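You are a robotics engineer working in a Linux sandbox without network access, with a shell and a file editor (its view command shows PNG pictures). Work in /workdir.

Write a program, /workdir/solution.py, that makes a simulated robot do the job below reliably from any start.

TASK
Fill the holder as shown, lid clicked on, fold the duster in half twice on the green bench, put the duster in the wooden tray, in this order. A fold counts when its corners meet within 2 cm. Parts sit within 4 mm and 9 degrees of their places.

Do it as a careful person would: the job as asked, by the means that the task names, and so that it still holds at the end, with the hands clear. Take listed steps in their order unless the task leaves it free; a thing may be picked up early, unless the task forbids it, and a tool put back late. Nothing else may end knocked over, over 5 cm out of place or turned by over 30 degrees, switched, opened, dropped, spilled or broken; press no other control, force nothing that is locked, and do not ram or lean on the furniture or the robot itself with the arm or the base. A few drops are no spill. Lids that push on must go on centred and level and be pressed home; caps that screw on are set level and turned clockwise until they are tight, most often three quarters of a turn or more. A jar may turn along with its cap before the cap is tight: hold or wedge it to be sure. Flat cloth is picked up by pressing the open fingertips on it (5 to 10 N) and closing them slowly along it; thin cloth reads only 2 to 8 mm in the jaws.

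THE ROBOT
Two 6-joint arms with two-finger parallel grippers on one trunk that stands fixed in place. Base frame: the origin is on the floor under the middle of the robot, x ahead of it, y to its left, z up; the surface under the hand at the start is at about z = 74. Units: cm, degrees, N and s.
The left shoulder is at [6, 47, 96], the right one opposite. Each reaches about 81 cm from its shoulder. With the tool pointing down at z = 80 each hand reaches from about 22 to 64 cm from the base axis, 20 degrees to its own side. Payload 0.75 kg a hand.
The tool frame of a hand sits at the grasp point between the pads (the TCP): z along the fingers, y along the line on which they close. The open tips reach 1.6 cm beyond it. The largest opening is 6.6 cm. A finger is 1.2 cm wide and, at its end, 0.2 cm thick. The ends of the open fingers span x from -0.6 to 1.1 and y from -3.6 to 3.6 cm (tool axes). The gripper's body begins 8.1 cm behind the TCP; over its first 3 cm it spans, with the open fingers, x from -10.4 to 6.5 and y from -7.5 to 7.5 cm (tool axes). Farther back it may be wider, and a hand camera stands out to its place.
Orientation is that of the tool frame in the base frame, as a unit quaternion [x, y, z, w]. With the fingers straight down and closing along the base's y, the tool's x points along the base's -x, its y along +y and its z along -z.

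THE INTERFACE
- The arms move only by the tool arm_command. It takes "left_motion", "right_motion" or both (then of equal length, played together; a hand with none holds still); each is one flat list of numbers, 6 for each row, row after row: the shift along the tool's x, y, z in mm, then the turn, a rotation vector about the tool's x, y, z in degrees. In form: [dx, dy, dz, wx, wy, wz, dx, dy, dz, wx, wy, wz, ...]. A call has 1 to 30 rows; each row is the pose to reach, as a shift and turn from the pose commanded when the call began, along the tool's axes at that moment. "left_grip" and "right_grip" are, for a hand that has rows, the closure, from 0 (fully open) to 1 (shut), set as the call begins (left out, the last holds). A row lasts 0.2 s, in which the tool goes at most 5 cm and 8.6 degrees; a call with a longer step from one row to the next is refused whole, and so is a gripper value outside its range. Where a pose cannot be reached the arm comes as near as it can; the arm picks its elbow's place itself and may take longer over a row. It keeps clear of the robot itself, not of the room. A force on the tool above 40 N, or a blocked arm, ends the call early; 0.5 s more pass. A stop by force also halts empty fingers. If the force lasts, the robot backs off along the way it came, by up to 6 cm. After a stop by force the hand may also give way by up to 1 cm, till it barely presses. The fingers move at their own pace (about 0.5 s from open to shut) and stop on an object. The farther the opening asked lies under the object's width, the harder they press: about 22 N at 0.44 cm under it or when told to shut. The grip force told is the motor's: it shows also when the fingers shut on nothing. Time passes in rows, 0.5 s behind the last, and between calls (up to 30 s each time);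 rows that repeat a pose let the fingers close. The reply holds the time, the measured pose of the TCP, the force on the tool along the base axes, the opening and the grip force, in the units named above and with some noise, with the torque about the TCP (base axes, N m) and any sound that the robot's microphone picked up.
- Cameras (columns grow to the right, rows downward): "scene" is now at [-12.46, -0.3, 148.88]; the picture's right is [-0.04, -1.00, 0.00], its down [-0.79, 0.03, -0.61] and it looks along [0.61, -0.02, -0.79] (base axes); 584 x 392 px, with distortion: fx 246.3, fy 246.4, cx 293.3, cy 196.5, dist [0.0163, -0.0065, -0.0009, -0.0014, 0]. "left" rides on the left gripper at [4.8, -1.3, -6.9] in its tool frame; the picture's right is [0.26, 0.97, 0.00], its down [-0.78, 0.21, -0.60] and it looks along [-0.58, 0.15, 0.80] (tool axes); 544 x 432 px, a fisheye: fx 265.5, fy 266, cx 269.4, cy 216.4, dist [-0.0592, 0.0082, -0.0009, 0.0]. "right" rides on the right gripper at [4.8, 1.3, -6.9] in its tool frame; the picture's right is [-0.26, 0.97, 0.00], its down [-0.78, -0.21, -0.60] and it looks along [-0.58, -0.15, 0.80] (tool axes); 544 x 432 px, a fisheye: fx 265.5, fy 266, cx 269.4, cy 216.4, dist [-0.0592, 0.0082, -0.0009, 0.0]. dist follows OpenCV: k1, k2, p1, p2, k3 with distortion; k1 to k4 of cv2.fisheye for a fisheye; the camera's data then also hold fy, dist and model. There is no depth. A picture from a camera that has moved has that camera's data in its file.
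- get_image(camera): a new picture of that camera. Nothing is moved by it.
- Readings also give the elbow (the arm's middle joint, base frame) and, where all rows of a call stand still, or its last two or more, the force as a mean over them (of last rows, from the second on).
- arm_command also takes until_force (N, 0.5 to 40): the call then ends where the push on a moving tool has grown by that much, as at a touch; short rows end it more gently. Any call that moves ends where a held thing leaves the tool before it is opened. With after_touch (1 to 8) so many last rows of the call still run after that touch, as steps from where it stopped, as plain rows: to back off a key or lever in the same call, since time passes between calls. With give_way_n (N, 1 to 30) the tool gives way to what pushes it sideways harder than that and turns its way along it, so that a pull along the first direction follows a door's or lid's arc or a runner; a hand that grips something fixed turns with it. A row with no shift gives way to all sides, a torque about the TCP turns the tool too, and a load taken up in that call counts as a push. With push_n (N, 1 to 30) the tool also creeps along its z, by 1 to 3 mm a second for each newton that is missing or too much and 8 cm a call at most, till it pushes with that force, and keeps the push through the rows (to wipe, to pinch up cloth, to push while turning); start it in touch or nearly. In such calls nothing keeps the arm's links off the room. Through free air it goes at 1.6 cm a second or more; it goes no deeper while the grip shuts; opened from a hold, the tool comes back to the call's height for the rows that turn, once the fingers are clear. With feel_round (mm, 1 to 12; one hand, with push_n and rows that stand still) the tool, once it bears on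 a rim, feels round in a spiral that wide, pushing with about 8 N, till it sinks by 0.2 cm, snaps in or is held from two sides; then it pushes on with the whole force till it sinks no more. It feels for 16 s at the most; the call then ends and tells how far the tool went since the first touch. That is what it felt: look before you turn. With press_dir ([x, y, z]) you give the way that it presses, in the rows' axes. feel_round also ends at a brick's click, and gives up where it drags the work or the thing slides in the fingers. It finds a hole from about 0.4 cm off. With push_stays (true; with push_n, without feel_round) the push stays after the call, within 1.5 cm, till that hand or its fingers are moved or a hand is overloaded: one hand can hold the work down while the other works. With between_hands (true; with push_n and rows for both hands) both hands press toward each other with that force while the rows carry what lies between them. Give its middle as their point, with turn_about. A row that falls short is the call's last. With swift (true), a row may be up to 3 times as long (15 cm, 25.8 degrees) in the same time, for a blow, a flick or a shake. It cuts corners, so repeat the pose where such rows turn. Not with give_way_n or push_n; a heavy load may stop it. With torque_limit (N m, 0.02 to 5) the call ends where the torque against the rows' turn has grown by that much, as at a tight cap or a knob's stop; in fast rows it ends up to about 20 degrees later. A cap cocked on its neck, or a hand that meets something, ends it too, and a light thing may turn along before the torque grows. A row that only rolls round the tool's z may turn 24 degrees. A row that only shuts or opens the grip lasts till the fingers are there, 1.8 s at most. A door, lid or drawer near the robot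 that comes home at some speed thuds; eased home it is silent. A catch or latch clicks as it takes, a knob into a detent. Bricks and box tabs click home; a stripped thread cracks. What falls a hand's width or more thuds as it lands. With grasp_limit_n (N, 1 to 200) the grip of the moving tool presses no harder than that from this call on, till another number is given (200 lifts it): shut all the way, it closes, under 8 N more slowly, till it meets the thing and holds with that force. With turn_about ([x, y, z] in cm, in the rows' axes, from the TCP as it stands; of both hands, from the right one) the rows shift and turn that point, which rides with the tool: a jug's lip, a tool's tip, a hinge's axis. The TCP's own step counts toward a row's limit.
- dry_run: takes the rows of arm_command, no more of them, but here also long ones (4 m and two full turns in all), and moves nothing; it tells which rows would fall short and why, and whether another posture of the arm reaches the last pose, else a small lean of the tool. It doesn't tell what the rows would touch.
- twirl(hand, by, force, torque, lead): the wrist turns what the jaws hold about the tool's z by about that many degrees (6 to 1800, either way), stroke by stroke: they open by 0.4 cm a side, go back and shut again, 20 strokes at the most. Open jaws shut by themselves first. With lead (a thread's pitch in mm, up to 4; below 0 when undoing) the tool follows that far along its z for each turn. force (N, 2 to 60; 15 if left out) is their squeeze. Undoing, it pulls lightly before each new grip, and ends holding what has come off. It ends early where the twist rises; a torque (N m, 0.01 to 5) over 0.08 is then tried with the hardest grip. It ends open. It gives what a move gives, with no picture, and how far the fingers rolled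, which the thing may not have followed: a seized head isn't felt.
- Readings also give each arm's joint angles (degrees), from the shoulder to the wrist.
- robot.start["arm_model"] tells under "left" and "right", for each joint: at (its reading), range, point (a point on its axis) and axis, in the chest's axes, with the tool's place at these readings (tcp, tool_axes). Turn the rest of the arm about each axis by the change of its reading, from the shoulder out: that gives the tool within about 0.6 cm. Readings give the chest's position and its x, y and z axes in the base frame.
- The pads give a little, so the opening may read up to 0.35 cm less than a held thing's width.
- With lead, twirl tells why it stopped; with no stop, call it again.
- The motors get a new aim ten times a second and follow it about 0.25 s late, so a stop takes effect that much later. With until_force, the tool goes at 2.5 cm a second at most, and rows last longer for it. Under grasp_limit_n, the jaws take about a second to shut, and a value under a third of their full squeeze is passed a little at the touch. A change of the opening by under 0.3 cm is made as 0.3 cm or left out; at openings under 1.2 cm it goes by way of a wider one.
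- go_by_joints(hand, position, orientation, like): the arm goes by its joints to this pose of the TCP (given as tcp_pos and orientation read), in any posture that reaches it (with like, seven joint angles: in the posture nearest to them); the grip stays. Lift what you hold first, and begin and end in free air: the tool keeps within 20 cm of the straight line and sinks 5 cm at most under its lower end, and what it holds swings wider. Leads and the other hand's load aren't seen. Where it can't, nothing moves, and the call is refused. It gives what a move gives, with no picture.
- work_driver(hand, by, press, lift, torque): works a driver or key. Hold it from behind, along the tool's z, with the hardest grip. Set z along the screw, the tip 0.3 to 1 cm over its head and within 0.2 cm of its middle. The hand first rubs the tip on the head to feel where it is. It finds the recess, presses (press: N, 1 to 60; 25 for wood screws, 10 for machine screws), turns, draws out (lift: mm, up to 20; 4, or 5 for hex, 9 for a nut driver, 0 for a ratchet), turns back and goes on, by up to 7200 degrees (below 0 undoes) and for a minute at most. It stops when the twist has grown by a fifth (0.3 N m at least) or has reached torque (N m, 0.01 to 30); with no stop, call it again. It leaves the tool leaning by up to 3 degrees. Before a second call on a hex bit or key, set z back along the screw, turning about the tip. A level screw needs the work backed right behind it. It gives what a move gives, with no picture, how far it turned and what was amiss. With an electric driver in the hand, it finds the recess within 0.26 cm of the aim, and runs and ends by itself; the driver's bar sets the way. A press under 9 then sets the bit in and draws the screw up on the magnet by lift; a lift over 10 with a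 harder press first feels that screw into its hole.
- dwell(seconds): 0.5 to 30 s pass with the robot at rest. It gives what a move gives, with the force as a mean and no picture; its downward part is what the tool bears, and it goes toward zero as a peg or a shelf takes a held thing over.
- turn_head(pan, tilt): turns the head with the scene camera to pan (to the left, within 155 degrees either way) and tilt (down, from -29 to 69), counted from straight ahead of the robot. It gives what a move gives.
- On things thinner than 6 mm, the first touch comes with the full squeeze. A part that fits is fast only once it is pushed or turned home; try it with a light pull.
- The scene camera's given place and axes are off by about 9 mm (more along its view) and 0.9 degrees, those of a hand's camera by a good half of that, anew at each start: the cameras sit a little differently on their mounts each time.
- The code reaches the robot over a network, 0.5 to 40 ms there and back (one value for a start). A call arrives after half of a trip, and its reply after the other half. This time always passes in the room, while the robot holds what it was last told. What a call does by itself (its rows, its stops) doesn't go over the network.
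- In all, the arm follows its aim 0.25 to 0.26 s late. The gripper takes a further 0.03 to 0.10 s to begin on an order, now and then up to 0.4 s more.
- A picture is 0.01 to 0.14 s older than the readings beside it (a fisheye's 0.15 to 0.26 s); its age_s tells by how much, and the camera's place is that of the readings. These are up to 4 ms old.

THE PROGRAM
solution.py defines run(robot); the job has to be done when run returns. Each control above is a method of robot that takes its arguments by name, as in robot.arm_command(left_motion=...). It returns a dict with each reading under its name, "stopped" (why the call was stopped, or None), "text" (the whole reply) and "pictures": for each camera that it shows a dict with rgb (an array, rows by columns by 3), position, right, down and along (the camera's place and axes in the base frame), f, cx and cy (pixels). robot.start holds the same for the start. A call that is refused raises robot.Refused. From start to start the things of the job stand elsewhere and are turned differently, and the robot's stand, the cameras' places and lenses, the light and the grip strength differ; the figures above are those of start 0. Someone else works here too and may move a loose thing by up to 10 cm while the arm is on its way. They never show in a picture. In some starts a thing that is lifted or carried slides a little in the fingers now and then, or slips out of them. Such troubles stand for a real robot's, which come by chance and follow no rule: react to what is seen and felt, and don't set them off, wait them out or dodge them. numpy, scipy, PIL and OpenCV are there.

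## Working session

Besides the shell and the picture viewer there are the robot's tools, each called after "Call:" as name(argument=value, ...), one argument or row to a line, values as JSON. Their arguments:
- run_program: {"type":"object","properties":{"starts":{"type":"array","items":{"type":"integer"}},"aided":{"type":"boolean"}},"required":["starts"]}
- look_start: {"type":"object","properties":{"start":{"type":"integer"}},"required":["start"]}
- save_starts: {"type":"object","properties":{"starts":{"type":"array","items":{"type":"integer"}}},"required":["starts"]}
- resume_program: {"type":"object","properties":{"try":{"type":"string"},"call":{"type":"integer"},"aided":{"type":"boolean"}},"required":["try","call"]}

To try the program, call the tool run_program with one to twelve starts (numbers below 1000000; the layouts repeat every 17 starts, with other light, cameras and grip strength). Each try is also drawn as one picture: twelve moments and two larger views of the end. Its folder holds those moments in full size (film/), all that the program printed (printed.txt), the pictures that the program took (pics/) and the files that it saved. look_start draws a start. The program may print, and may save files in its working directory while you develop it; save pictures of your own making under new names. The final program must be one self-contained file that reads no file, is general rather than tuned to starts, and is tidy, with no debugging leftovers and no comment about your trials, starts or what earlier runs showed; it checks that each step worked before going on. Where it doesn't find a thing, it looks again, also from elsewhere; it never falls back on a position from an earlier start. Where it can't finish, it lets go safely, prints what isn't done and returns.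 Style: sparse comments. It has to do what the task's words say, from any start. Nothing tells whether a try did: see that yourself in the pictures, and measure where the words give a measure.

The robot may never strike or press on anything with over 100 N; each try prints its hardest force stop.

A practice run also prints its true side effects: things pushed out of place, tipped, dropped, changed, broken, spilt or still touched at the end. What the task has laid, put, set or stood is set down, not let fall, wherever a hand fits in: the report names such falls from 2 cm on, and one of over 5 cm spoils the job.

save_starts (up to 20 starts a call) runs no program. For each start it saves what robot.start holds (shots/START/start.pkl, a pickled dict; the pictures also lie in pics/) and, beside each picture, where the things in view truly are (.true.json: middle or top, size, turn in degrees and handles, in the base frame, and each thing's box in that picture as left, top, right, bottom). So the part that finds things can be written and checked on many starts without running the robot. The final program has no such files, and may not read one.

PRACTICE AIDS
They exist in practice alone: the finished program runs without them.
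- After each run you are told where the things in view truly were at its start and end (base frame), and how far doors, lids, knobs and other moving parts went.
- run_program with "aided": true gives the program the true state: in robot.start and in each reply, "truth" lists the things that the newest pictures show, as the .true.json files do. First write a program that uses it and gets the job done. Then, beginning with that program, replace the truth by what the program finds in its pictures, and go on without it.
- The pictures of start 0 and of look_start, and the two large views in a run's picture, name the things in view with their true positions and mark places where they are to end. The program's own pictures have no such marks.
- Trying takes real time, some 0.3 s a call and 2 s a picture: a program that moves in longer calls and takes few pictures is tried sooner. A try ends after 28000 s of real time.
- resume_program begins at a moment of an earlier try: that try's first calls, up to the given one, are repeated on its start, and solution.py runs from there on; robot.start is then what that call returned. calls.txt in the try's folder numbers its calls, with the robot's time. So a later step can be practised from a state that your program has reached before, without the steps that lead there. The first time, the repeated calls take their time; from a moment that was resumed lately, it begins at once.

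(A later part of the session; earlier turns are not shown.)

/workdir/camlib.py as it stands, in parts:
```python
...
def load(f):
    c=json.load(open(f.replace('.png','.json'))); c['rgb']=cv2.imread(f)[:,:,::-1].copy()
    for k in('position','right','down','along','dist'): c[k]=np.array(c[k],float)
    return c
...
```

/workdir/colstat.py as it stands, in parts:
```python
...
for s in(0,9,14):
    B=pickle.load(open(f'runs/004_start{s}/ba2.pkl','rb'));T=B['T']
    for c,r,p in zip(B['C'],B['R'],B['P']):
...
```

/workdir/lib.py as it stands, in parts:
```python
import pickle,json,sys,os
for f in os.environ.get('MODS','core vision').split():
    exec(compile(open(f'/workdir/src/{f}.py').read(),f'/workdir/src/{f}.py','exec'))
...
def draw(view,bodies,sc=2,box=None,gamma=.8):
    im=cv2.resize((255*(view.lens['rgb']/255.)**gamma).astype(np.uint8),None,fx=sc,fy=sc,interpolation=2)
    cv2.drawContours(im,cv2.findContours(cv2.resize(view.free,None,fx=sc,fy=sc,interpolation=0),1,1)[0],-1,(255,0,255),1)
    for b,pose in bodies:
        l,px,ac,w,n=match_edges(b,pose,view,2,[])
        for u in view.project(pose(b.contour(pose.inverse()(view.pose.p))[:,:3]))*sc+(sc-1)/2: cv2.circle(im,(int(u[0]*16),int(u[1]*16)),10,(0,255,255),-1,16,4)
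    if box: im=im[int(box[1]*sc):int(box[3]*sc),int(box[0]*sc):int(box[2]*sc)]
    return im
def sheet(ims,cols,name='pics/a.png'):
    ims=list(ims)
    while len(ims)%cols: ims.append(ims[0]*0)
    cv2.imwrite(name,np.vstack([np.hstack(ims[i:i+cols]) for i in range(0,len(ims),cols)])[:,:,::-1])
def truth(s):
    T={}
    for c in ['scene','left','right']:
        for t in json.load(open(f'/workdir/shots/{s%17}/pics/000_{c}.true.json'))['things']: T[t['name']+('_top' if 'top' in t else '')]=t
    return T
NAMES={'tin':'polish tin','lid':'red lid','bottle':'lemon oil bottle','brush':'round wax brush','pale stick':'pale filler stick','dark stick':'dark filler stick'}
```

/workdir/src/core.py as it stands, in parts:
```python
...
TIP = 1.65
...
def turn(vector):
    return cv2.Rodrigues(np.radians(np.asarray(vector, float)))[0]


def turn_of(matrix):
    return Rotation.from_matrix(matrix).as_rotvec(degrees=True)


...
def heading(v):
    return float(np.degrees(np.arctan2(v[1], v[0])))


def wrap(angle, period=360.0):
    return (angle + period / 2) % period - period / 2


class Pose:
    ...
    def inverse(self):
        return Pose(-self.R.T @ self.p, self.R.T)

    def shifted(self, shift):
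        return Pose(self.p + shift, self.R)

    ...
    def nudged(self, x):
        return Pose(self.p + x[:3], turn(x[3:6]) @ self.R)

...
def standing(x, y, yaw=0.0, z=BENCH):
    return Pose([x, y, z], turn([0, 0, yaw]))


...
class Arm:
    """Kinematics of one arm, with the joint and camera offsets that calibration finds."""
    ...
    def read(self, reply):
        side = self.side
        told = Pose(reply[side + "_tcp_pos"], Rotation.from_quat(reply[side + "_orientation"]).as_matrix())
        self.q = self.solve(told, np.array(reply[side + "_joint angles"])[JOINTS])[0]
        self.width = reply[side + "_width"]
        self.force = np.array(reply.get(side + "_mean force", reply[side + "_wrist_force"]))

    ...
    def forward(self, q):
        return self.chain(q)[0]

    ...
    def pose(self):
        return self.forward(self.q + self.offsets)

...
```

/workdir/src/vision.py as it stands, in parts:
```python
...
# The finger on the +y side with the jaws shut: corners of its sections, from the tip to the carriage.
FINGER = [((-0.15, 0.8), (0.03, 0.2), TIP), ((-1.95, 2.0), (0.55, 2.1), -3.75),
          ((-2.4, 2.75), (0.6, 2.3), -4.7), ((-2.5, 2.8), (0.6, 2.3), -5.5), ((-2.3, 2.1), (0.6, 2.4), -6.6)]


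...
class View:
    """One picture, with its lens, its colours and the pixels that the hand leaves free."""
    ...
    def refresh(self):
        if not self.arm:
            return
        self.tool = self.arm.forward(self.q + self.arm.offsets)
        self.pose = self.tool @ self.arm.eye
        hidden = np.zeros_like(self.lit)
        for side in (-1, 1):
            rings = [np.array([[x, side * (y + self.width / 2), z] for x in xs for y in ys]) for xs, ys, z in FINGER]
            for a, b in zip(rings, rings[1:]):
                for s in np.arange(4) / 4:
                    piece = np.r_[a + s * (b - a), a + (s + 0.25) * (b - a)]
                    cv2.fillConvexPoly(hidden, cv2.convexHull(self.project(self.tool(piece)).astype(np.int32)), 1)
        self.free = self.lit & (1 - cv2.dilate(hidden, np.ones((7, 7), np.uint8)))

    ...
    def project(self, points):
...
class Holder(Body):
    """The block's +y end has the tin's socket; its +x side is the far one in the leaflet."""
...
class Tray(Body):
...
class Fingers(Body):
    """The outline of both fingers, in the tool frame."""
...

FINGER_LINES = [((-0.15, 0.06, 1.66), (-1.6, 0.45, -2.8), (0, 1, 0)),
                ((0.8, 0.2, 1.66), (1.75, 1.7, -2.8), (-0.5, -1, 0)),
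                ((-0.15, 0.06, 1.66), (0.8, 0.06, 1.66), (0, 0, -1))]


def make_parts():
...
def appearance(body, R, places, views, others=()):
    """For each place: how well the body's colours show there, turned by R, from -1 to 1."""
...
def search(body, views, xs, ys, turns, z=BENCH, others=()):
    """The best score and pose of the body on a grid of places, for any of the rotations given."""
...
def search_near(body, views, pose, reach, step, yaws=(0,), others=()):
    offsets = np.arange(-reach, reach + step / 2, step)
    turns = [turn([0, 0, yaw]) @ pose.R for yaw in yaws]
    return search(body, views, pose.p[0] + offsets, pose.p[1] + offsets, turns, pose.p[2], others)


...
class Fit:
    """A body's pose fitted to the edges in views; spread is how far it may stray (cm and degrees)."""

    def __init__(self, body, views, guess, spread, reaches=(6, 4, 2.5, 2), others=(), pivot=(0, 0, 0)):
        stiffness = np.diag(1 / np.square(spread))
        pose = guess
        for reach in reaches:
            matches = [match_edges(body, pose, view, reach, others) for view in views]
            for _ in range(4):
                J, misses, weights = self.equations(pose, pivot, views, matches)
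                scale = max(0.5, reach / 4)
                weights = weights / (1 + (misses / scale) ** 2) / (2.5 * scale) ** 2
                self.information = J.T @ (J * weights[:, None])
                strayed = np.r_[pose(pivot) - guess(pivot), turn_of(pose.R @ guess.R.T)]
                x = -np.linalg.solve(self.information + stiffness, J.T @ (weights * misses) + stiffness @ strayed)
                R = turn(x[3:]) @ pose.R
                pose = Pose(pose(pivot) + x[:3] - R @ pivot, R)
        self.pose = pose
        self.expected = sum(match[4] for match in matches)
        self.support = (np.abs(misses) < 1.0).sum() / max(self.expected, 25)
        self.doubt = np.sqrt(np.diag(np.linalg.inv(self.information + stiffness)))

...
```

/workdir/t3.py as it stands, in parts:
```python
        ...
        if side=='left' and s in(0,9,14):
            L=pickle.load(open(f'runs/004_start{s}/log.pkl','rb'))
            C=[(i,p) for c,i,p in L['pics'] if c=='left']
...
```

View /workdir/pics/a.png

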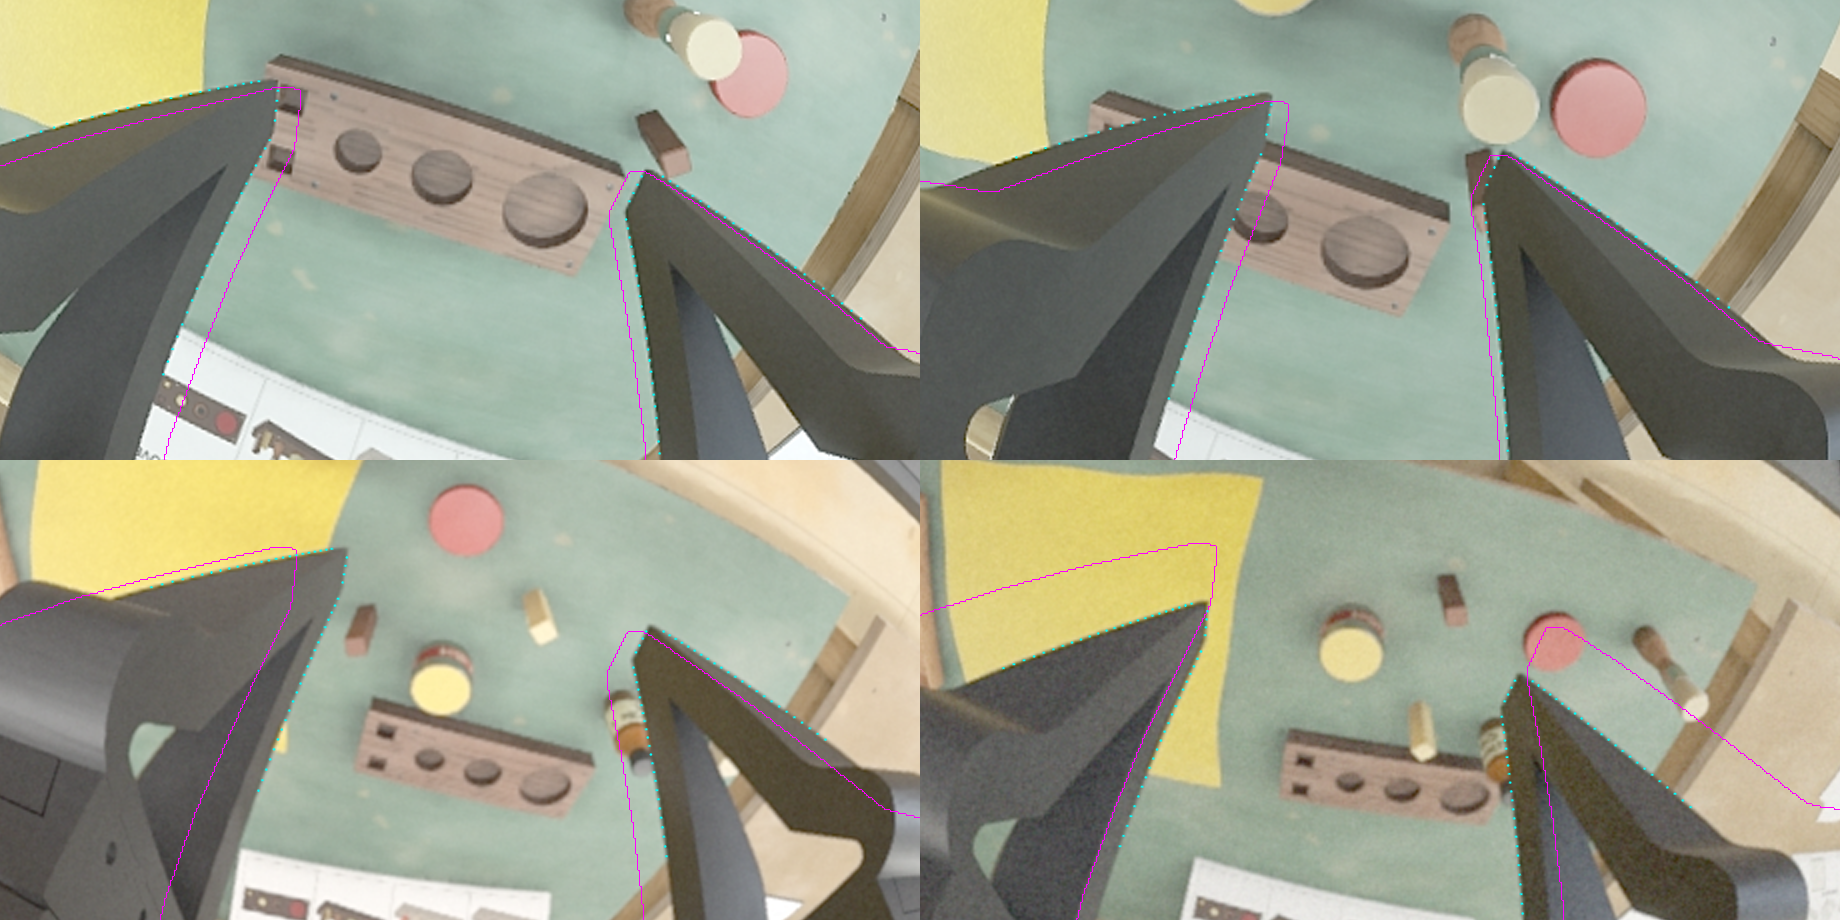

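```bash
cd /workdir; python - <<'E'
import re
s=open('src/vision.py').read()
s=s.replace('''FINGER_LINES = [((-0.15, 0.06, 1.66), (-1.6, 0.45, -2.8), (0, 1, 0)),
                ((0.8, 0.2, 1.66), (1.75, 1.7, -2.8), (-0.5, -1, 0)),
                ((-0.15, 0.06, 1.66), (0.8, 0.06, 1.66), (0, 0, -1))]

''','')
s=s.replace('''FINGER = [((-0.15, 0.8), (0.03, 0.2), TIP), ((-1.95, 2.0), (0.55, 2.1), -3.75),
          ((-2.4, 2.75), (0.6, 2.3), -4.7), ((-2.5, 2.8), (0.6, 2.3), -5.5), ((-2.3, 2.1), (0.6, 2.4), -6.6)]
''','''FINGER = [((-0.19, 0.78), (0.0, 0.23), TIP), ((-2.15, 1.9), (0.52, 2.5), -3.75),
          ((-2.5, 2.75), (0.6, 2.9), -4.7), ((-2.6, 2.9), (0.6, 3.0), -5.5), ((-2.6, 2.3), (0.6, 3.0), -6.6)]
FINGER_LINES = [((-0.19, -0.01, TIP), (-1.8, 0.43, -2.8), (0, 1, 0)),
                ((0.77, 0.23, TIP), (1.68, 2.11, -2.8), (-0.5, -1, 0)),
                ((-0.15, -0.01, TIP), (0.8, -0.01, TIP), (0, 0, -1))]
''')
s=s.replace('''        self.free = self.lit & (1 - cv2.dilate''','''        for y in np.arange(-8, 8, 1.0):
            rail = np.array([[x, y + dy, z] for x in (-3.8, 2.5) for dy in (0, 1) for z in (-6.2, -8)])
            cv2.fillConvexPoly(hidden, cv2.convexHull(self.project(self.tool(rail)).astype(np.int32)), 1)
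        self.free = self.lit & (1 - cv2.dilate''')
open('src/vision.py','w').write(s)
E
cat > src/survey.py <<'E'


# ---------------------------------------------------------------- calibration

def find_eye(view):
    """Sets where the hand camera really sits, from the outline of the open fingers."""
    arm, fingers = view.arm, Fingers(view.width)
    tool = view.pose @ arm.mount.inverse()
    fits = [Fit(fingers, [view], tool.shifted(tool.R @ (x, y, z)), [0.6] * 3 + [0.3] * 3, (25, 15, 8, 4, 2, 2), pivot=arm.mount.p)
            for x in (-0.6, 0.6) for y in (-0.3, 0.3) for z in (-0.9, 0, 0.9)]
    best = max(fits, key=lambda fit: fit.support)
    best = Fit(fingers, [view], tool, [0.5] * 3 + [0.3] * 3, (2, 2), pivot=arm.mount.p, start=best.pose)
    if best.support > 0.6:
        arm.eye = best.pose.inverse() @ view.pose
    view.refresh()
    return best.support > 0.6


class Sighting:
    """A landmark's pose as one view shows it, with the weight that this deserves."""

    def __init__(self, view, body, fit):
        self.view, self.body = view, body
        self.axes = view.pose.R
        self.camera = fit.pose.inverse() @ view.pose
        self.seen = fit.pose
        play = np.square([0.12] * 3 + [0.15] * 3 if view.arm else [0.03] * 6)
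        self.whiten = np.linalg.cholesky(np.linalg.inv(np.linalg.inv(fit.information + 1e-3 * np.eye(6)) + np.diag(play))).T

    def misfit(self, camera, landmark):
        shown, told = self.seen @ self.camera, self.seen @ landmark.inverse() @ camera
        return self.whiten @ np.r_[told.p - shown.p, turn_of(told.R @ shown.R.T)]


class Survey:
    """Finds the joint offsets and camera errors that make all sightings of the landmarks agree."""

    def __init__(self, arms):
        self.arms = arms
        self.sightings = []
        self.eyes = {arm: arm.eye for arm in arms}
        self.x = np.zeros(12 * len(arms) + 6)
        self.spread = np.r_[np.tile([3, 1.5, 1.5, 4, 2, 4] + [0.1] * 3 + [0.2] * 3, len(arms)), [1.0] * 3 + [0.8] * 3]

    def head_pose(self, view, x=None):
        x = self.x if x is None else x
        return view.told @ Pose().nudged(x[-6:])

    def sight(self, view, body, others=(), rough=False):
        """Adds a sighting of a landmark; with rough, the view may be off by several degrees."""
        guesses = [body.pose]
        if rough:
            found = search_near(body, [view], body.pose, 6, 1.0, range(-12, 13, 4), others)[1]
            guesses = [search_near(body, [view], found, 1, 0.33, (-2, 0, 2), others)[1]]
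        spread = [1.5] * 3 + [4.0] * 3 if view.arm else [1.0] * 6
        fits = [Fit(body, [view], guess, spread, reaches, others, guess.inverse()(view.pose.p))
                for guess in guesses for reaches in ((12, 8, 6, 4, 2.5, 2), (5, 4, 3, 2.5, 2))]
        fit = max(fits, key=lambda fit: fit.support)
        if fit.support < 0.55 or fit.expected < 60:
            return None
        self.sightings.append(Sighting(view, body, fit))
        return fit

    def solve(self):
        bodies = list({sighting.body.name: sighting.body for sighting in self.sightings}.values())
        count = len(self.x)

        def unpack(x):
            hands = {arm: (x[12 * i:12 * i + 6], self.eyes[arm].nudged(x[12 * i + 6:12 * i + 12]))
                     for i, arm in enumerate(self.arms)}
            return hands, {body: standing(*row) for body, row in zip(bodies, x[count:].reshape(-1, 3))}

        def misfits(x):
            hands, places = unpack(x)
            rows = [x[:count] / self.spread]
            for sighting in self.sightings:
                view = sighting.view
                if view.arm:
                    offsets, eye = hands[view.arm]
                    camera = view.arm.forward(view.q + offsets) @ eye
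                else:
                    camera = self.head_pose(view, x[:count])
                rows.append(sighting.misfit(camera, places[sighting.body]))
            return np.concatenate(rows)

        x = np.r_[self.x, np.ravel([[*body.pose.p[:2], heading(body.pose.R[:, 0])] for body in bodies])]
        for scale in (30, 8, 3, 3):
            now = misfits(x)
            J = np.array([(misfits(x + 1e-3 * e) - now) / 1e-3 for e in np.eye(len(x))]).T
            step = np.zeros(len(x))
            for _ in range(6):
                self.sizes = np.linalg.norm((now + J @ step)[count:].reshape(-1, 6), axis=1)
                weights = np.r_[np.ones(count), np.repeat(1 / (1 + (self.sizes / scale) ** 2), 6)]
                step = -np.linalg.solve(J.T @ (J * weights[:, None]), J.T @ (weights * now))
            x = x + step
        self.x = x[:count]
        hands, places = unpack(x)
        for arm in self.arms:
            arm.offsets, arm.eye = hands[arm]
        for body in bodies:
            body.pose = places[body]
E
python - <<'E'
s=open('/workdir/src/vision.py').read()
s=s.replace("others=(), pivot=(0, 0, 0)):\n        stiffness = np.diag(1 / np.square(spread))\n        pose = guess","others=(), pivot=(0, 0, 0), start=None):\n        stiffness = np.diag(1 / np.square(spread))\n        pose = start or guess")
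open('/workdir/src/vision.py','w').write(s)
E
sed -i "s/'core vision'/'core vision survey'/" lib.py
cat > t4.py <<'E'
from lib import *
import time
ims=[]
for s in range(17):
    st=pickle.load(open(f'shots/{s}/start.pkl','rb'));T=truth(s)
    v=View(st['pictures']['scene']);t0=time.time()
    H=Holder();Tr=Tray()
    sc,p=search(H,[v],np.arange(35,76,1.),np.arange(5,60,1.),[turn([0,0,a]) for a in range(-30,31,10)])
    sc,p=search_near(H,[v],p,1.2,.4,range(-8,9,2))
    sc2,p2=search(Tr,[v],np.arange(30,76,1.5),np.arange(-66,-10,1.5),[turn([0,0,a]) for a in range(-45,45,9)])
    sc2,p2=search_near(Tr,[v],p2,1.5,.5,range(-6,7,2))
    f=Fit(H,[v],p,[2,2,.01,.01,.01,5],(3,2,1.5));f2=Fit(Tr,[v],p2,[2,2,.01,.01,.01,5],(3,2,1.5))
    b=T['green bench']['top'] if 'green bench' in T else T['green bench_top']['top'];tt=T.get('wooden tray') or T['wooden tray_top']
    print(s,'%.2f %.2f'%(sc,f.support),f.pose.p[:2]-b[:2],'%.1f'%heading(f.pose.R[:,0]),'| %.2f %.2f'%(sc2,f2.support),f2.pose.p[:2]-(tt.get('centre') or tt['top'])[:2],'%.1f'%wrap(heading(f2.pose.R[:,0])-tt['yaw'],90),'%.1fs'%(time.time()-t0))
    if s in (0,3,5,8,11,15): ims.append(draw(v,[(H,f.pose),(Tr,f2.pose)],2.6,(130,110,480,260)))
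sheet(ims,2)
E
python t4.py
```

```text
0 0.49 0.92 [-12.82  33.75] -0.7 | 0.80 0.72 [-2.93  1.25] 0.0 1.1s
1 0.48 0.94 [-10.63  35.88] -0.3 | 0.62 0.56 [-1.25  2.45] 0.7 1.1s
2 0.53 0.85 [-8.55 32.68] 0.6 | 0.59 0.83 [-1.39 -2.18] -0.4 1.0s
3 0.65 0.90 [-12.6   31.97] -0.4 | 0.17 0.68 [-4.36  0.42] -0.9 1.0s
4 0.64 0.94 [-10.14  31.77] 0.2 | 0.69 0.91 [ 0.2  -2.24] -0.7 1.1s
5 -0.01 0.82 [-10.05  33.02] -0.8 | 0.62 0.89 [-0.57 -1.03] -0.8 1.1s
6 0.60 0.98 [-9.72 34.38] -0.3 | 0.62 0.65 [-0.09 -0.71] -0.3 1.1s
7 0.63 0.98 [-8.89 33.07] 0.8 | 0.59 0.77 [1.5  0.19] -0.1 1.1s
8 0.39 0.92 [-9.85 33.18] 1.2 | 0.60 0.79 [0.17 0.41] 0.9 1.1s
9 0.54 0.87 [-6.27 37.11] -0.5 | 0.59 0.73 [0.37 2.46] -0.7 1.1s
10 0.53 0.95 [-10.4   34.33] -0.5 | 0.68 0.84 [-1.38 -0.11] -0.4 1.0s
11 0.36 0.98 [-9.38 35.06] 0.1 | 0.65 0.77 [0.36 0.48] 0.3 1.2s
12 0.65 0.99 [-9.44 34.34] 1.0 | 0.60 0.69 [ 1.35 -0.73] 0.4 1.1s
13 0.55 0.92 [-11.74  34.55] 0.5 | 0.53 0.73 [-1.33  1.98] 0.2 1.1s
14 0.63 0.95 [-10.38  34.3 ] -0.0 | 0.71 0.90 [-0.74 -0.07] -0.8 1.1s
15 0.41 0.86 [-11.83  34.6 ] 0.1 | 0.54 0.76 [-2.18  0.98] 0.0 1.2s
16 0.54 0.95 [-11.41  34.08] 0.1 | 0.73 0.77 [-0.93  0.94] 0.6 1.1s
```

View /workdir/pics/a.png

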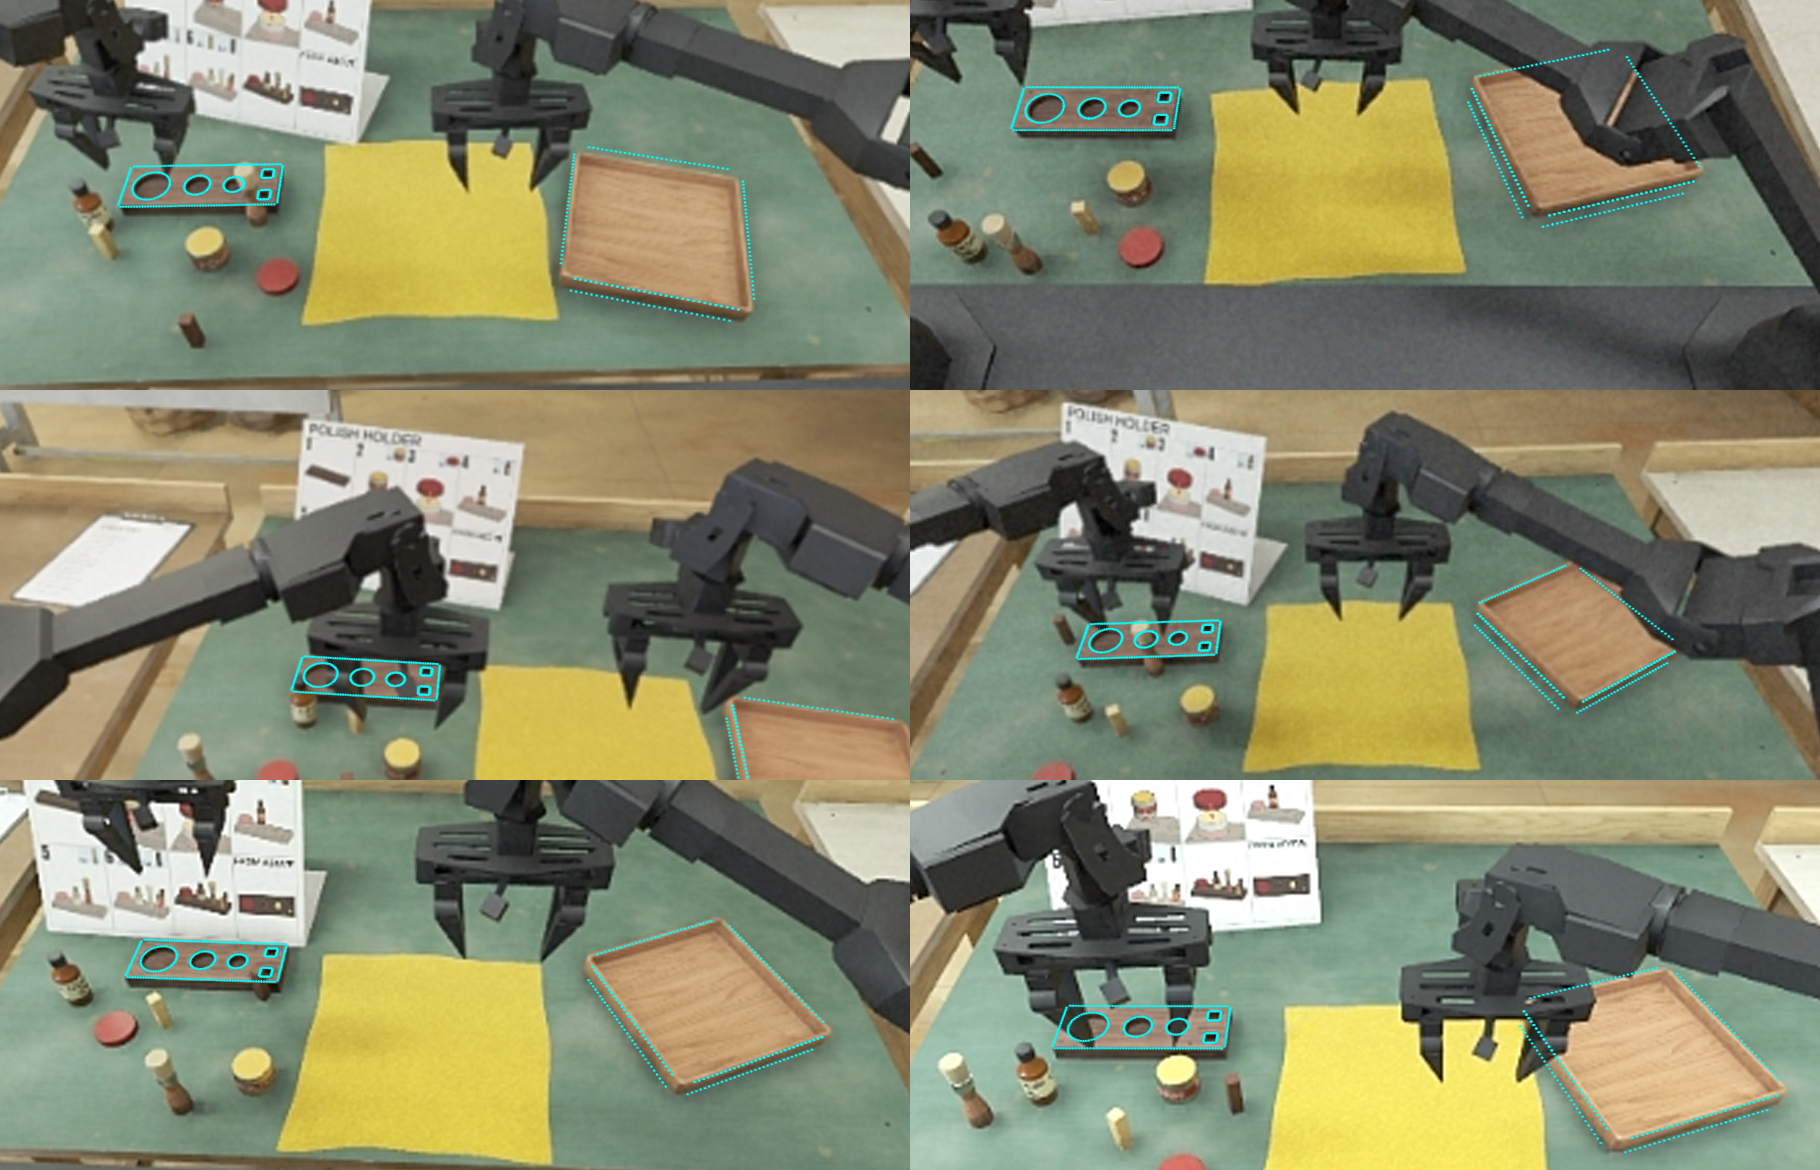

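```bash
cd /workdir; cat > t5.py <<'E'
from lib import *
import time
ims=[]
for s in (0,9,14):
    d=f'runs/004_start{s}';L=pickle.load(open(d+'/log.pkl','rb'));B=pickle.load(open(d+'/ba2.pkl','rb'));st=L['start'];T=truth(s)
    arm=Arm(st,'left');t0=time.time();v0=View(st['pictures']['left'],arm);find_eye(v0);print(s,'eye',arm.eye.p-arm.mount.p,time.time()-t0)
    v=View(st['pictures']['scene']);H=Holder()
    sc,p=search(H,[v],np.arange(35,76,1.),np.arange(5,60,1.),[turn([0,0,a]) for a in range(-30,31,10)])
    H.pose=Fit(H,[v],search_near(H,[v],p,1.2,.4,range(-8,9,2))[1],[2,2,.01,.01,.01,5],(3,2,1.5)).pose
    S=Survey([arm]);print(S.sight(v,H).support)
    C=[(i,p) for c,i,p in L['pics'] if c=='left'][:32];V=[]
    for i,p in C: arm.read(L['log'][i][3]);V.append(View(p,arm))
    b=T['green bench']['top'] if 'green bench' in T else T['green bench_top']['top']
    def report():
        H0=standing(b[0]-10,b[1]+34);G=H0@H.pose.inverse();E=[]
        for v,R,P in zip(V,B['R'],B['P']):
            v.refresh();c=G@v.pose;tr=Pose(P,R)
            E.append(np.r_[(c@arm.eye.inverse()).p-(tr@arm.eye.inverse()).p,turn_of(c.R@R.T)])
        E=np.array(E);print('   off',arm.offsets,'H',H.pose.p-H0.p,'err med',np.median(E,0),'sd',np.median(abs(E-np.median(E,0)),0)*1.5,'sizes',S.sizes)
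    for k,n in enumerate([1,5,15,19,20,22,24,26,29,13]):
        t0=time.time();V[n].refresh();f=S.sight(V[n],H,rough=k<3)
        print(n,f and (round(f.support,2),f.expected,f.doubt),'%.1fs'%(time.time()-t0))
        if f and s==9 and k<6: ims.append(draw(V[n],[(H,f.pose)],1.1))
        S.solve()
        if k in(0,2,5,9): report()
sheet(ims,3)
E
python t5.py
```

```text
0 eye [-0.17  0.06  0.94] 0.5140726566314697
0.9212121212121213
1 (np.float64(1.0), 249, array([0.52, 0.39, 0.19, 0.65, 0.98, 0.22])) 0.2s
   off [ 2.18 -0.28  0.33 -4.82  1.34 -4.14] H [-0.7  -0.37  0.  ] err med [-0.06  0.22  0.18 -0.54 -0.17 -0.22] sd [0.08 0.07 0.15 0.11 0.11 0.09] sizes [0.37 0.18]
5 (np.float64(0.99), 254, array([0.12, 0.24, 0.16, 0.37, 0.38, 0.32])) 0.2s
15 (np.float64(0.97), 330, array([0.2 , 0.08, 0.1 , 0.22, 0.57, 0.1 ])) 0.2s
   off [ 2.41 -0.04  0.05 -5.16  1.39 -3.8 ] H [-0.61 -0.28  0.  ] err med [-0.08  0.02  0.14 -0.22 -0.35 -0.19] sd [0.05 0.08 0.12 0.08 0.11 0.14] sizes [0.34 0.76 0.61 0.51]
19 (np.float64(1.0), 238, array([0.26, 0.08, 0.06, 0.25, 0.77, 0.09])) 0.1s
20 (np.float64(0.99), 156, array([0.35, 0.19, 0.07, 0.57, 1.04, 0.18])) 0.1s
22 (np.float64(0.95), 318, array([0.09, 0.14, 0.09, 0.24, 0.3 , 0.19])) 0.1s
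   off [ 2.46  0.   -0.04 -5.09  1.37 -3.62] H [-0.65 -0.28  0.  ] err med [-0.03 -0.03  0.13 -0.19 -0.37 -0.05] sd [0.05 0.09 0.12 0.07 0.1  0.1 ] sizes [0.35 0.95 0.81 0.72 0.7  0.8  0.81]
24 (np.float64(1.0), 302, array([0.26, 0.1 , 0.05, 0.25, 0.73, 0.08])) 0.1s
26 (np.float64(1.0), 265, array([0.25, 0.1 , 0.05, 0.25, 0.71, 0.09])) 0.1s
29 (np.float64(1.0), 288, array([0.11, 0.25, 0.14, 0.21, 0.24, 0.43])) 0.1s
13 (np.float64(1.0), 323, array([0.17, 0.08, 0.08, 0.21, 0.5 , 0.09])) 0.1s
   off [ 2.28  0.26 -0.49 -5.07  1.45 -3.89] H [-0.46 -0.24  0.  ] err med [-0.06  0.    0.13 -0.17 -0.44 -0.02] sd [0.05 0.06 0.08 0.07 0.08 0.09] sizes [0.32 0.96 0.91 0.55 0.49 0.87 0.63 0.49 1.8  2.1  1.08]
9 eye [-0.47  0.19  0.56] 0.4289534091949463
1.0
1 (np.float64(1.0), 245, array([0.53, 0.44, 0.24, 0.73, 0.99, 0.25])) 0.2s
   off [-2.71 -0.14 -0.23  4.15 -0.26 -0.62] H [0.88 1.13 0.  ] err med [-0.4  -0.66  0.03  1.44 -1.03 -0.34] sd [0.14 0.28 0.11 0.43 0.23 0.34] sizes [0.4  0.42]
5 (np.float64(1.0), 218, array([0.13, 0.37, 0.19, 0.54, 0.4 , 0.47])) 0.2s
15 (np.float64(1.0), 292, array([0.22, 0.11, 0.08, 0.26, 0.61, 0.1 ])) 0.2s
   off [-2.59 -0.26 -0.02  5.9   0.22  0.01] H [0.19 0.01 0.  ] err med [-0.05 -0.03  0.07  0.04 -0.02  0.12] sd [0.05 0.08 0.07 0.21 0.15 0.06] sizes [0.68 1.53 0.61 0.56]
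19 (np.float64(1.0), 220, array([0.36, 0.15, 0.05, 0.4 , 1.01, 0.11])) 0.1s
20 (np.float64(1.0), 130, array([0.65, 0.47, 0.07, 1.32, 1.8 , 0.27])) 0.1s
22 (np.float64(1.0), 268, array([0.1 , 0.19, 0.15, 0.33, 0.31, 0.26])) 0.1s
   off [-2.58 -0.24  0.    6.03  0.38  0.09] H [ 0.07 -0.03  0.  ] err med [-0.01 -0.03  0.05 -0.02  0.1   0.15] sd [0.03 0.06 0.06 0.15 0.14 0.06] sizes [0.73 1.68 0.33 0.61 0.6  0.97 1.09]
24 (np.float64(1.0), 324, array([0.21, 0.08, 0.08, 0.21, 0.6 , 0.08])) 0.1s
26 (np.float64(1.0), 234, array([0.44, 0.16, 0.07, 0.38, 1.12, 0.1 ])) 0.1s
29 (np.float64(0.83), 173, array([0.18, 0.81, 0.34, 0.71, 0.44, 1.2 ])) 0.1s
13 (np.float64(1.0), 325, array([0.19, 0.08, 0.13, 0.24, 0.55, 0.1 ])) 0.1s
   off [-2.57 -0.21 -0.03  6.13  0.51  0.07] H [ 0.04 -0.06  0.  ] err med [-0.01 -0.01  0.06 -0.    0.11  0.12] sd [0.03 0.06 0.06 0.16 0.15 0.05] sizes [0.75 1.74 0.36 0.52 0.68 0.94 0.73 0.84 0.46 1.11 0.91]
14 eye [-0.46  0.1   0.29] 0.42221927642822266
0.9424242424242424
1 (np.float64(1.0), 310, array([0.41, 0.31, 0.18, 0.5 , 0.76, 0.17])) 0.2s
   off [-0.4  -0.21 -0.12  2.45 -0.85 -0.15] H [ 0.19 -0.33  0.  ] err med [ 0.14 -0.02  0.07  0.07  0.24 -0.14] sd [0.08 0.07 0.06 0.14 0.14 0.07] sizes [0.23 0.38]
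5 (np.float64(0.93), 288, array([0.12, 0.26, 0.15, 0.36, 0.34, 0.34])) 0.2s
15 (np.float64(1.0), 283, array([0.21, 0.1 , 0.13, 0.26, 0.61, 0.11])) 0.2s
   off [-0.24 -0.15 -0.24  2.62 -1.08  0.07] H [ 0.38 -0.62  0.  ] err med [ 0.03  0.08  0.1  -0.13  0.04 -0.06] sd [0.07 0.08 0.05 0.17 0.08 0.03] sizes [0.29 0.56 0.58 0.45]
19 (np.float64(1.0), 260, array([0.28, 0.1 , 0.06, 0.26, 0.8 , 0.08])) 0.1s
20 (np.float64(1.0), 170, array([0.44, 0.25, 0.08, 0.69, 1.22, 0.18])) 0.1s
22 (np.float64(0.97), 264, array([0.11, 0.2 , 0.11, 0.31, 0.33, 0.26])) 0.1s
   off [-0.27 -0.12 -0.25  2.79 -1.21  0.01] H [ 0.44 -0.61  0.  ] err med [-0.    0.05  0.09 -0.14 -0.03  0.02] sd [0.07 0.07 0.05 0.19 0.06 0.04] sizes [0.3  0.46 0.64 0.42 0.69 0.73 0.99]
24 (np.float64(1.0), 294, array([0.21, 0.11, 0.09, 0.27, 0.59, 0.1 ])) 0.1s
26 (np.float64(1.0), 197, array([0.41, 0.22, 0.12, 0.54, 1.08, 0.14])) 0.1s
29 (np.float64(0.84), 234, array([0.13, 0.56, 0.22, 0.44, 0.33, 0.79])) 0.1s
13 (np.float64(1.0), 315, array([0.16, 0.1 , 0.11, 0.23, 0.47, 0.1 ])) 0.1s
   off [-0.48 -0.07 -0.27  2.84 -1.24 -0.29] H [ 0.51 -0.51  0.  ] err med [-0.03  0.07  0.08 -0.12 -0.07  0.04] sd [0.06 0.05 0.04 0.13 0.05 0.03] sizes [0.32 0.65 0.67 0.29 0.63 0.64 0.77 1.3  0.22 0.73 0.59]
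```

View /workdir/pics/a.png

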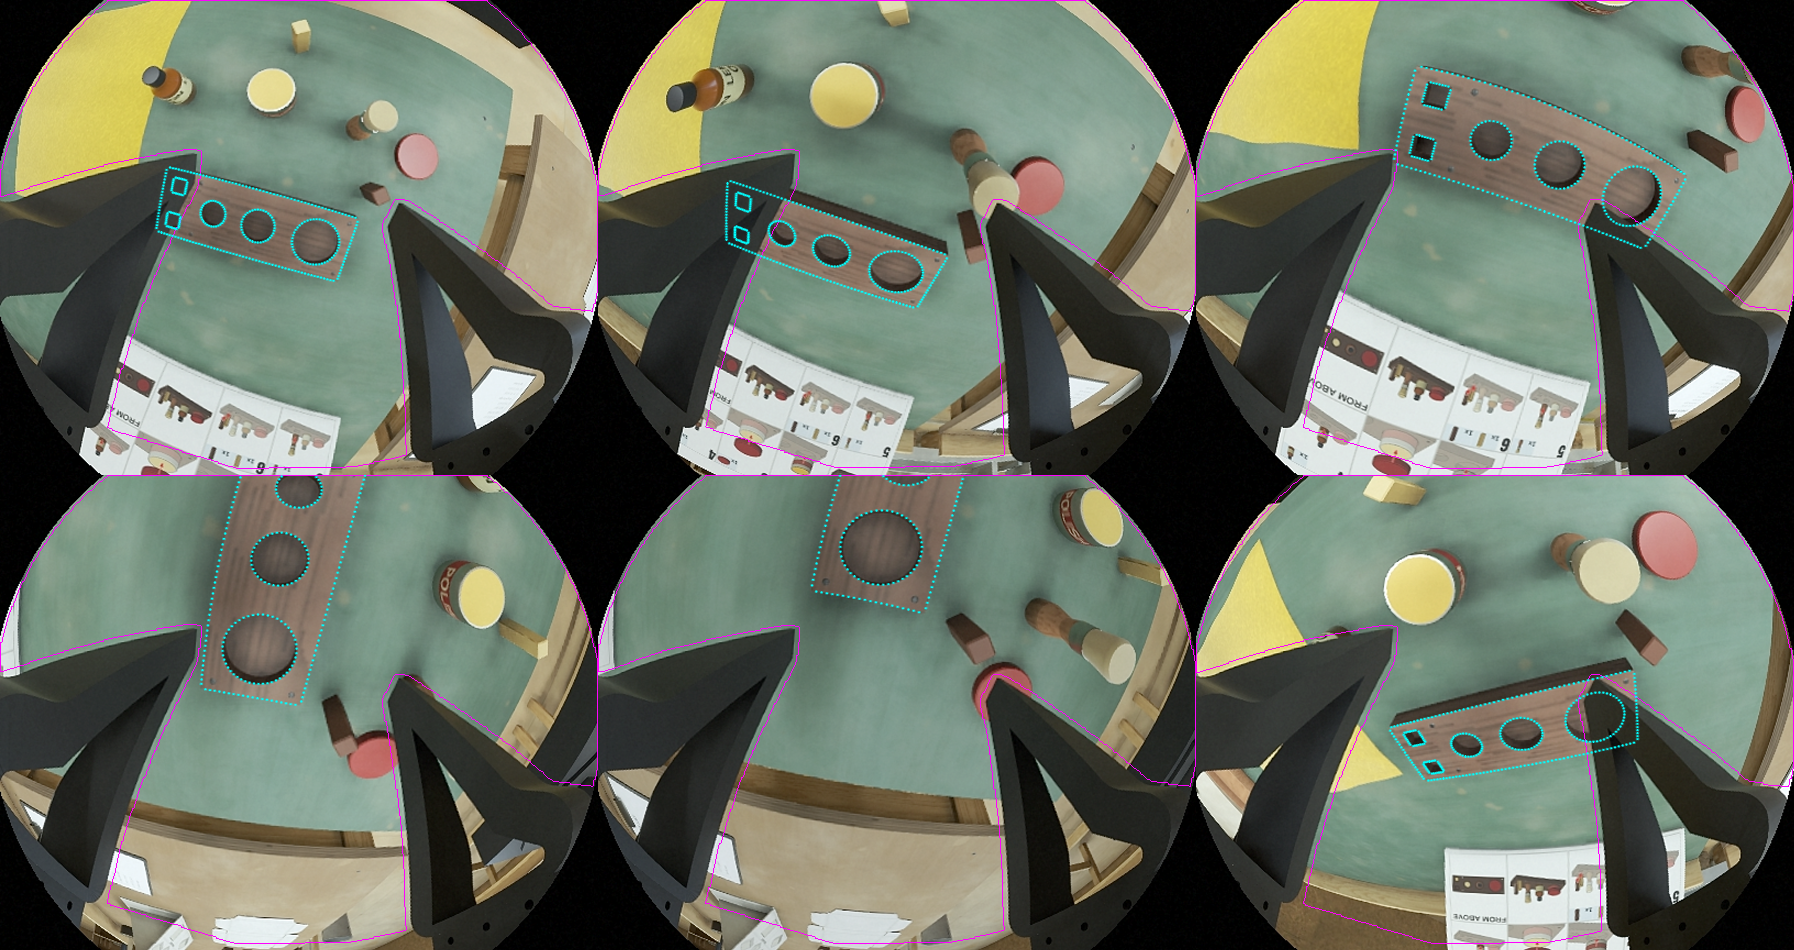

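```bash
cd /workdir; cat > t6.py <<'E'
from lib import *
import time
ims=[]
for s in (0,9,14):
    d=f'runs/004_start{s}';L=pickle.load(open(d+'/log.pkl','rb'));st=L['start'];T=truth(s)
    arm=Arm(st,'left');v0=View(st['pictures']['left'],arm);find_eye(v0)
    v=View(st['pictures']['scene']);H=Holder()
    sc,p=search(H,[v],np.arange(35,76,1.),np.arange(5,60,1.),[turn([0,0,a]) for a in range(-30,31,10)])
    H.pose=Fit(H,[v],search_near(H,[v],p,1.2,.4,range(-8,9,2))[1],[2,2,.01,.01,.01,5],(3,2,1.5)).pose
    S=Survey([arm]);S.sight(v,H)
    C=[(i,p) for c,i,p in L['pics'] if c=='left'][:32];V=[]
    for i,p in C: arm.read(L['log'][i][3]);V.append(View(p,arm))
    b=T['green bench']['top'] if 'green bench' in T else T['green bench_top']['top']
    for k,n in enumerate([1,5,15,19,22]):
        V[n].refresh();S.sight(V[n],H,rough=k<3);S.solve()
    for w in V: w.refresh()
    v.pose=S.head_pose(v)
    G=standing(b[0]-10,b[1]+34)@H.pose.inverse()
    U=[V[n] for n in(0,1,2,3,7,9)];done=[H];P=make_parts()
    for part in P:
        t0=time.time();xs=np.arange(-32,8,.5)+H.pose.p[0];ys=np.arange(-28,29,.5)+H.pose.p[1]
        places=np.array([[x,y,74] for x in xs for y in ys]);sc=appearance(part,np.eye(3),places,U,[H]);p0=places[sc.argmax()];second=sc[np.linalg.norm(places-p0,axis=1)>3].max()
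        s2,p=search_near(part,U,Pose(p0),.5,.125,range(0,90,15) if part.symmetry else (0,),[H])
        f=Fit(part,U,p,[.5,.5,.01,.01,.01,15 if part.symmetry else .01],(4,3,2,2),done);part.pose=f.pose;done.append(part)
        t=T[NAMES[part.name]];e=G@f.pose
        print(s,'%-10s'%part.name,'%.2f %.2f second %.2f  sup %.2f'%(sc.max(),s2,second,f.support),e.p[:2]-t['centre'][:2],'%.1f'%wrap(heading(e.R[:,0])-t['yaw'],90) if part.symmetry else '','%.1fs'%(time.time()-t0))
    for n in(5,8): ims.append(draw(V[n],[(p,p.pose) for p in P],1.8,(30,0,520,260)))
sheet(ims,2)
E
python t6.py
```

```text
0 tin        0.70 0.88 second 0.20  sup 0.60 [0.11 0.03]  1.5s
0 lid        0.91 0.93 second 0.25  sup 0.94 [-0.03 -0.  ]  1.4s
0 bottle     0.49 0.63 second -0.07  sup 0.89 [-0.    0.13]  3.2s
0 brush      0.62 0.66 second 0.20  sup 0.76 [0.04 0.03]  2.3s
0 pale stick 0.88 0.91 second 0.79  sup 0.94 [0.02 0.02] 0.7 1.3s
0 dark stick 0.75 0.78 second 0.64  sup 0.94 [0.02 0.07] 2.2 1.2s
9 tin        0.67 0.82 second 0.10  sup 0.58 [-0.09 -0.11]  1.4s
9 lid        0.75 0.77 second 0.27  sup 0.83 [-0.06  0.06]  1.4s
9 bottle     0.30 0.41 second -0.16  sup 0.87 [ 0.02 -0.05]  3.2s
9 brush      0.66 0.70 second 0.21  sup 0.75 [-0.04 -0.02]  2.4s
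9 pale stick 0.84 0.87 second 0.72  sup 0.73 [ 0.04 -0.08] -2.5 1.2s
9 dark stick 0.72 0.85 second 0.65  sup 0.87 [-0.04 -0.01] 0.5 1.3s
14 tin        0.60 0.70 second 0.18  sup 0.61 [0.07 0.03]  1.4s
14 lid        0.88 0.91 second 0.34  sup 0.86 [-0.05  0.05]  1.4s
14 bottle     0.49 0.60 second 0.00  sup 0.82 [-0.04  0.05]  3.3s
14 brush      0.68 0.71 second 0.19  sup 0.78 [0.02 0.14]  2.4s
14 pale stick 0.85 0.85 second 0.78  sup 0.82 [-0.06  0.09] -0.3 1.3s
14 dark stick 0.76 0.83 second 0.67  sup 0.65 [-0.01  0.09] 4.0 1.3s
```

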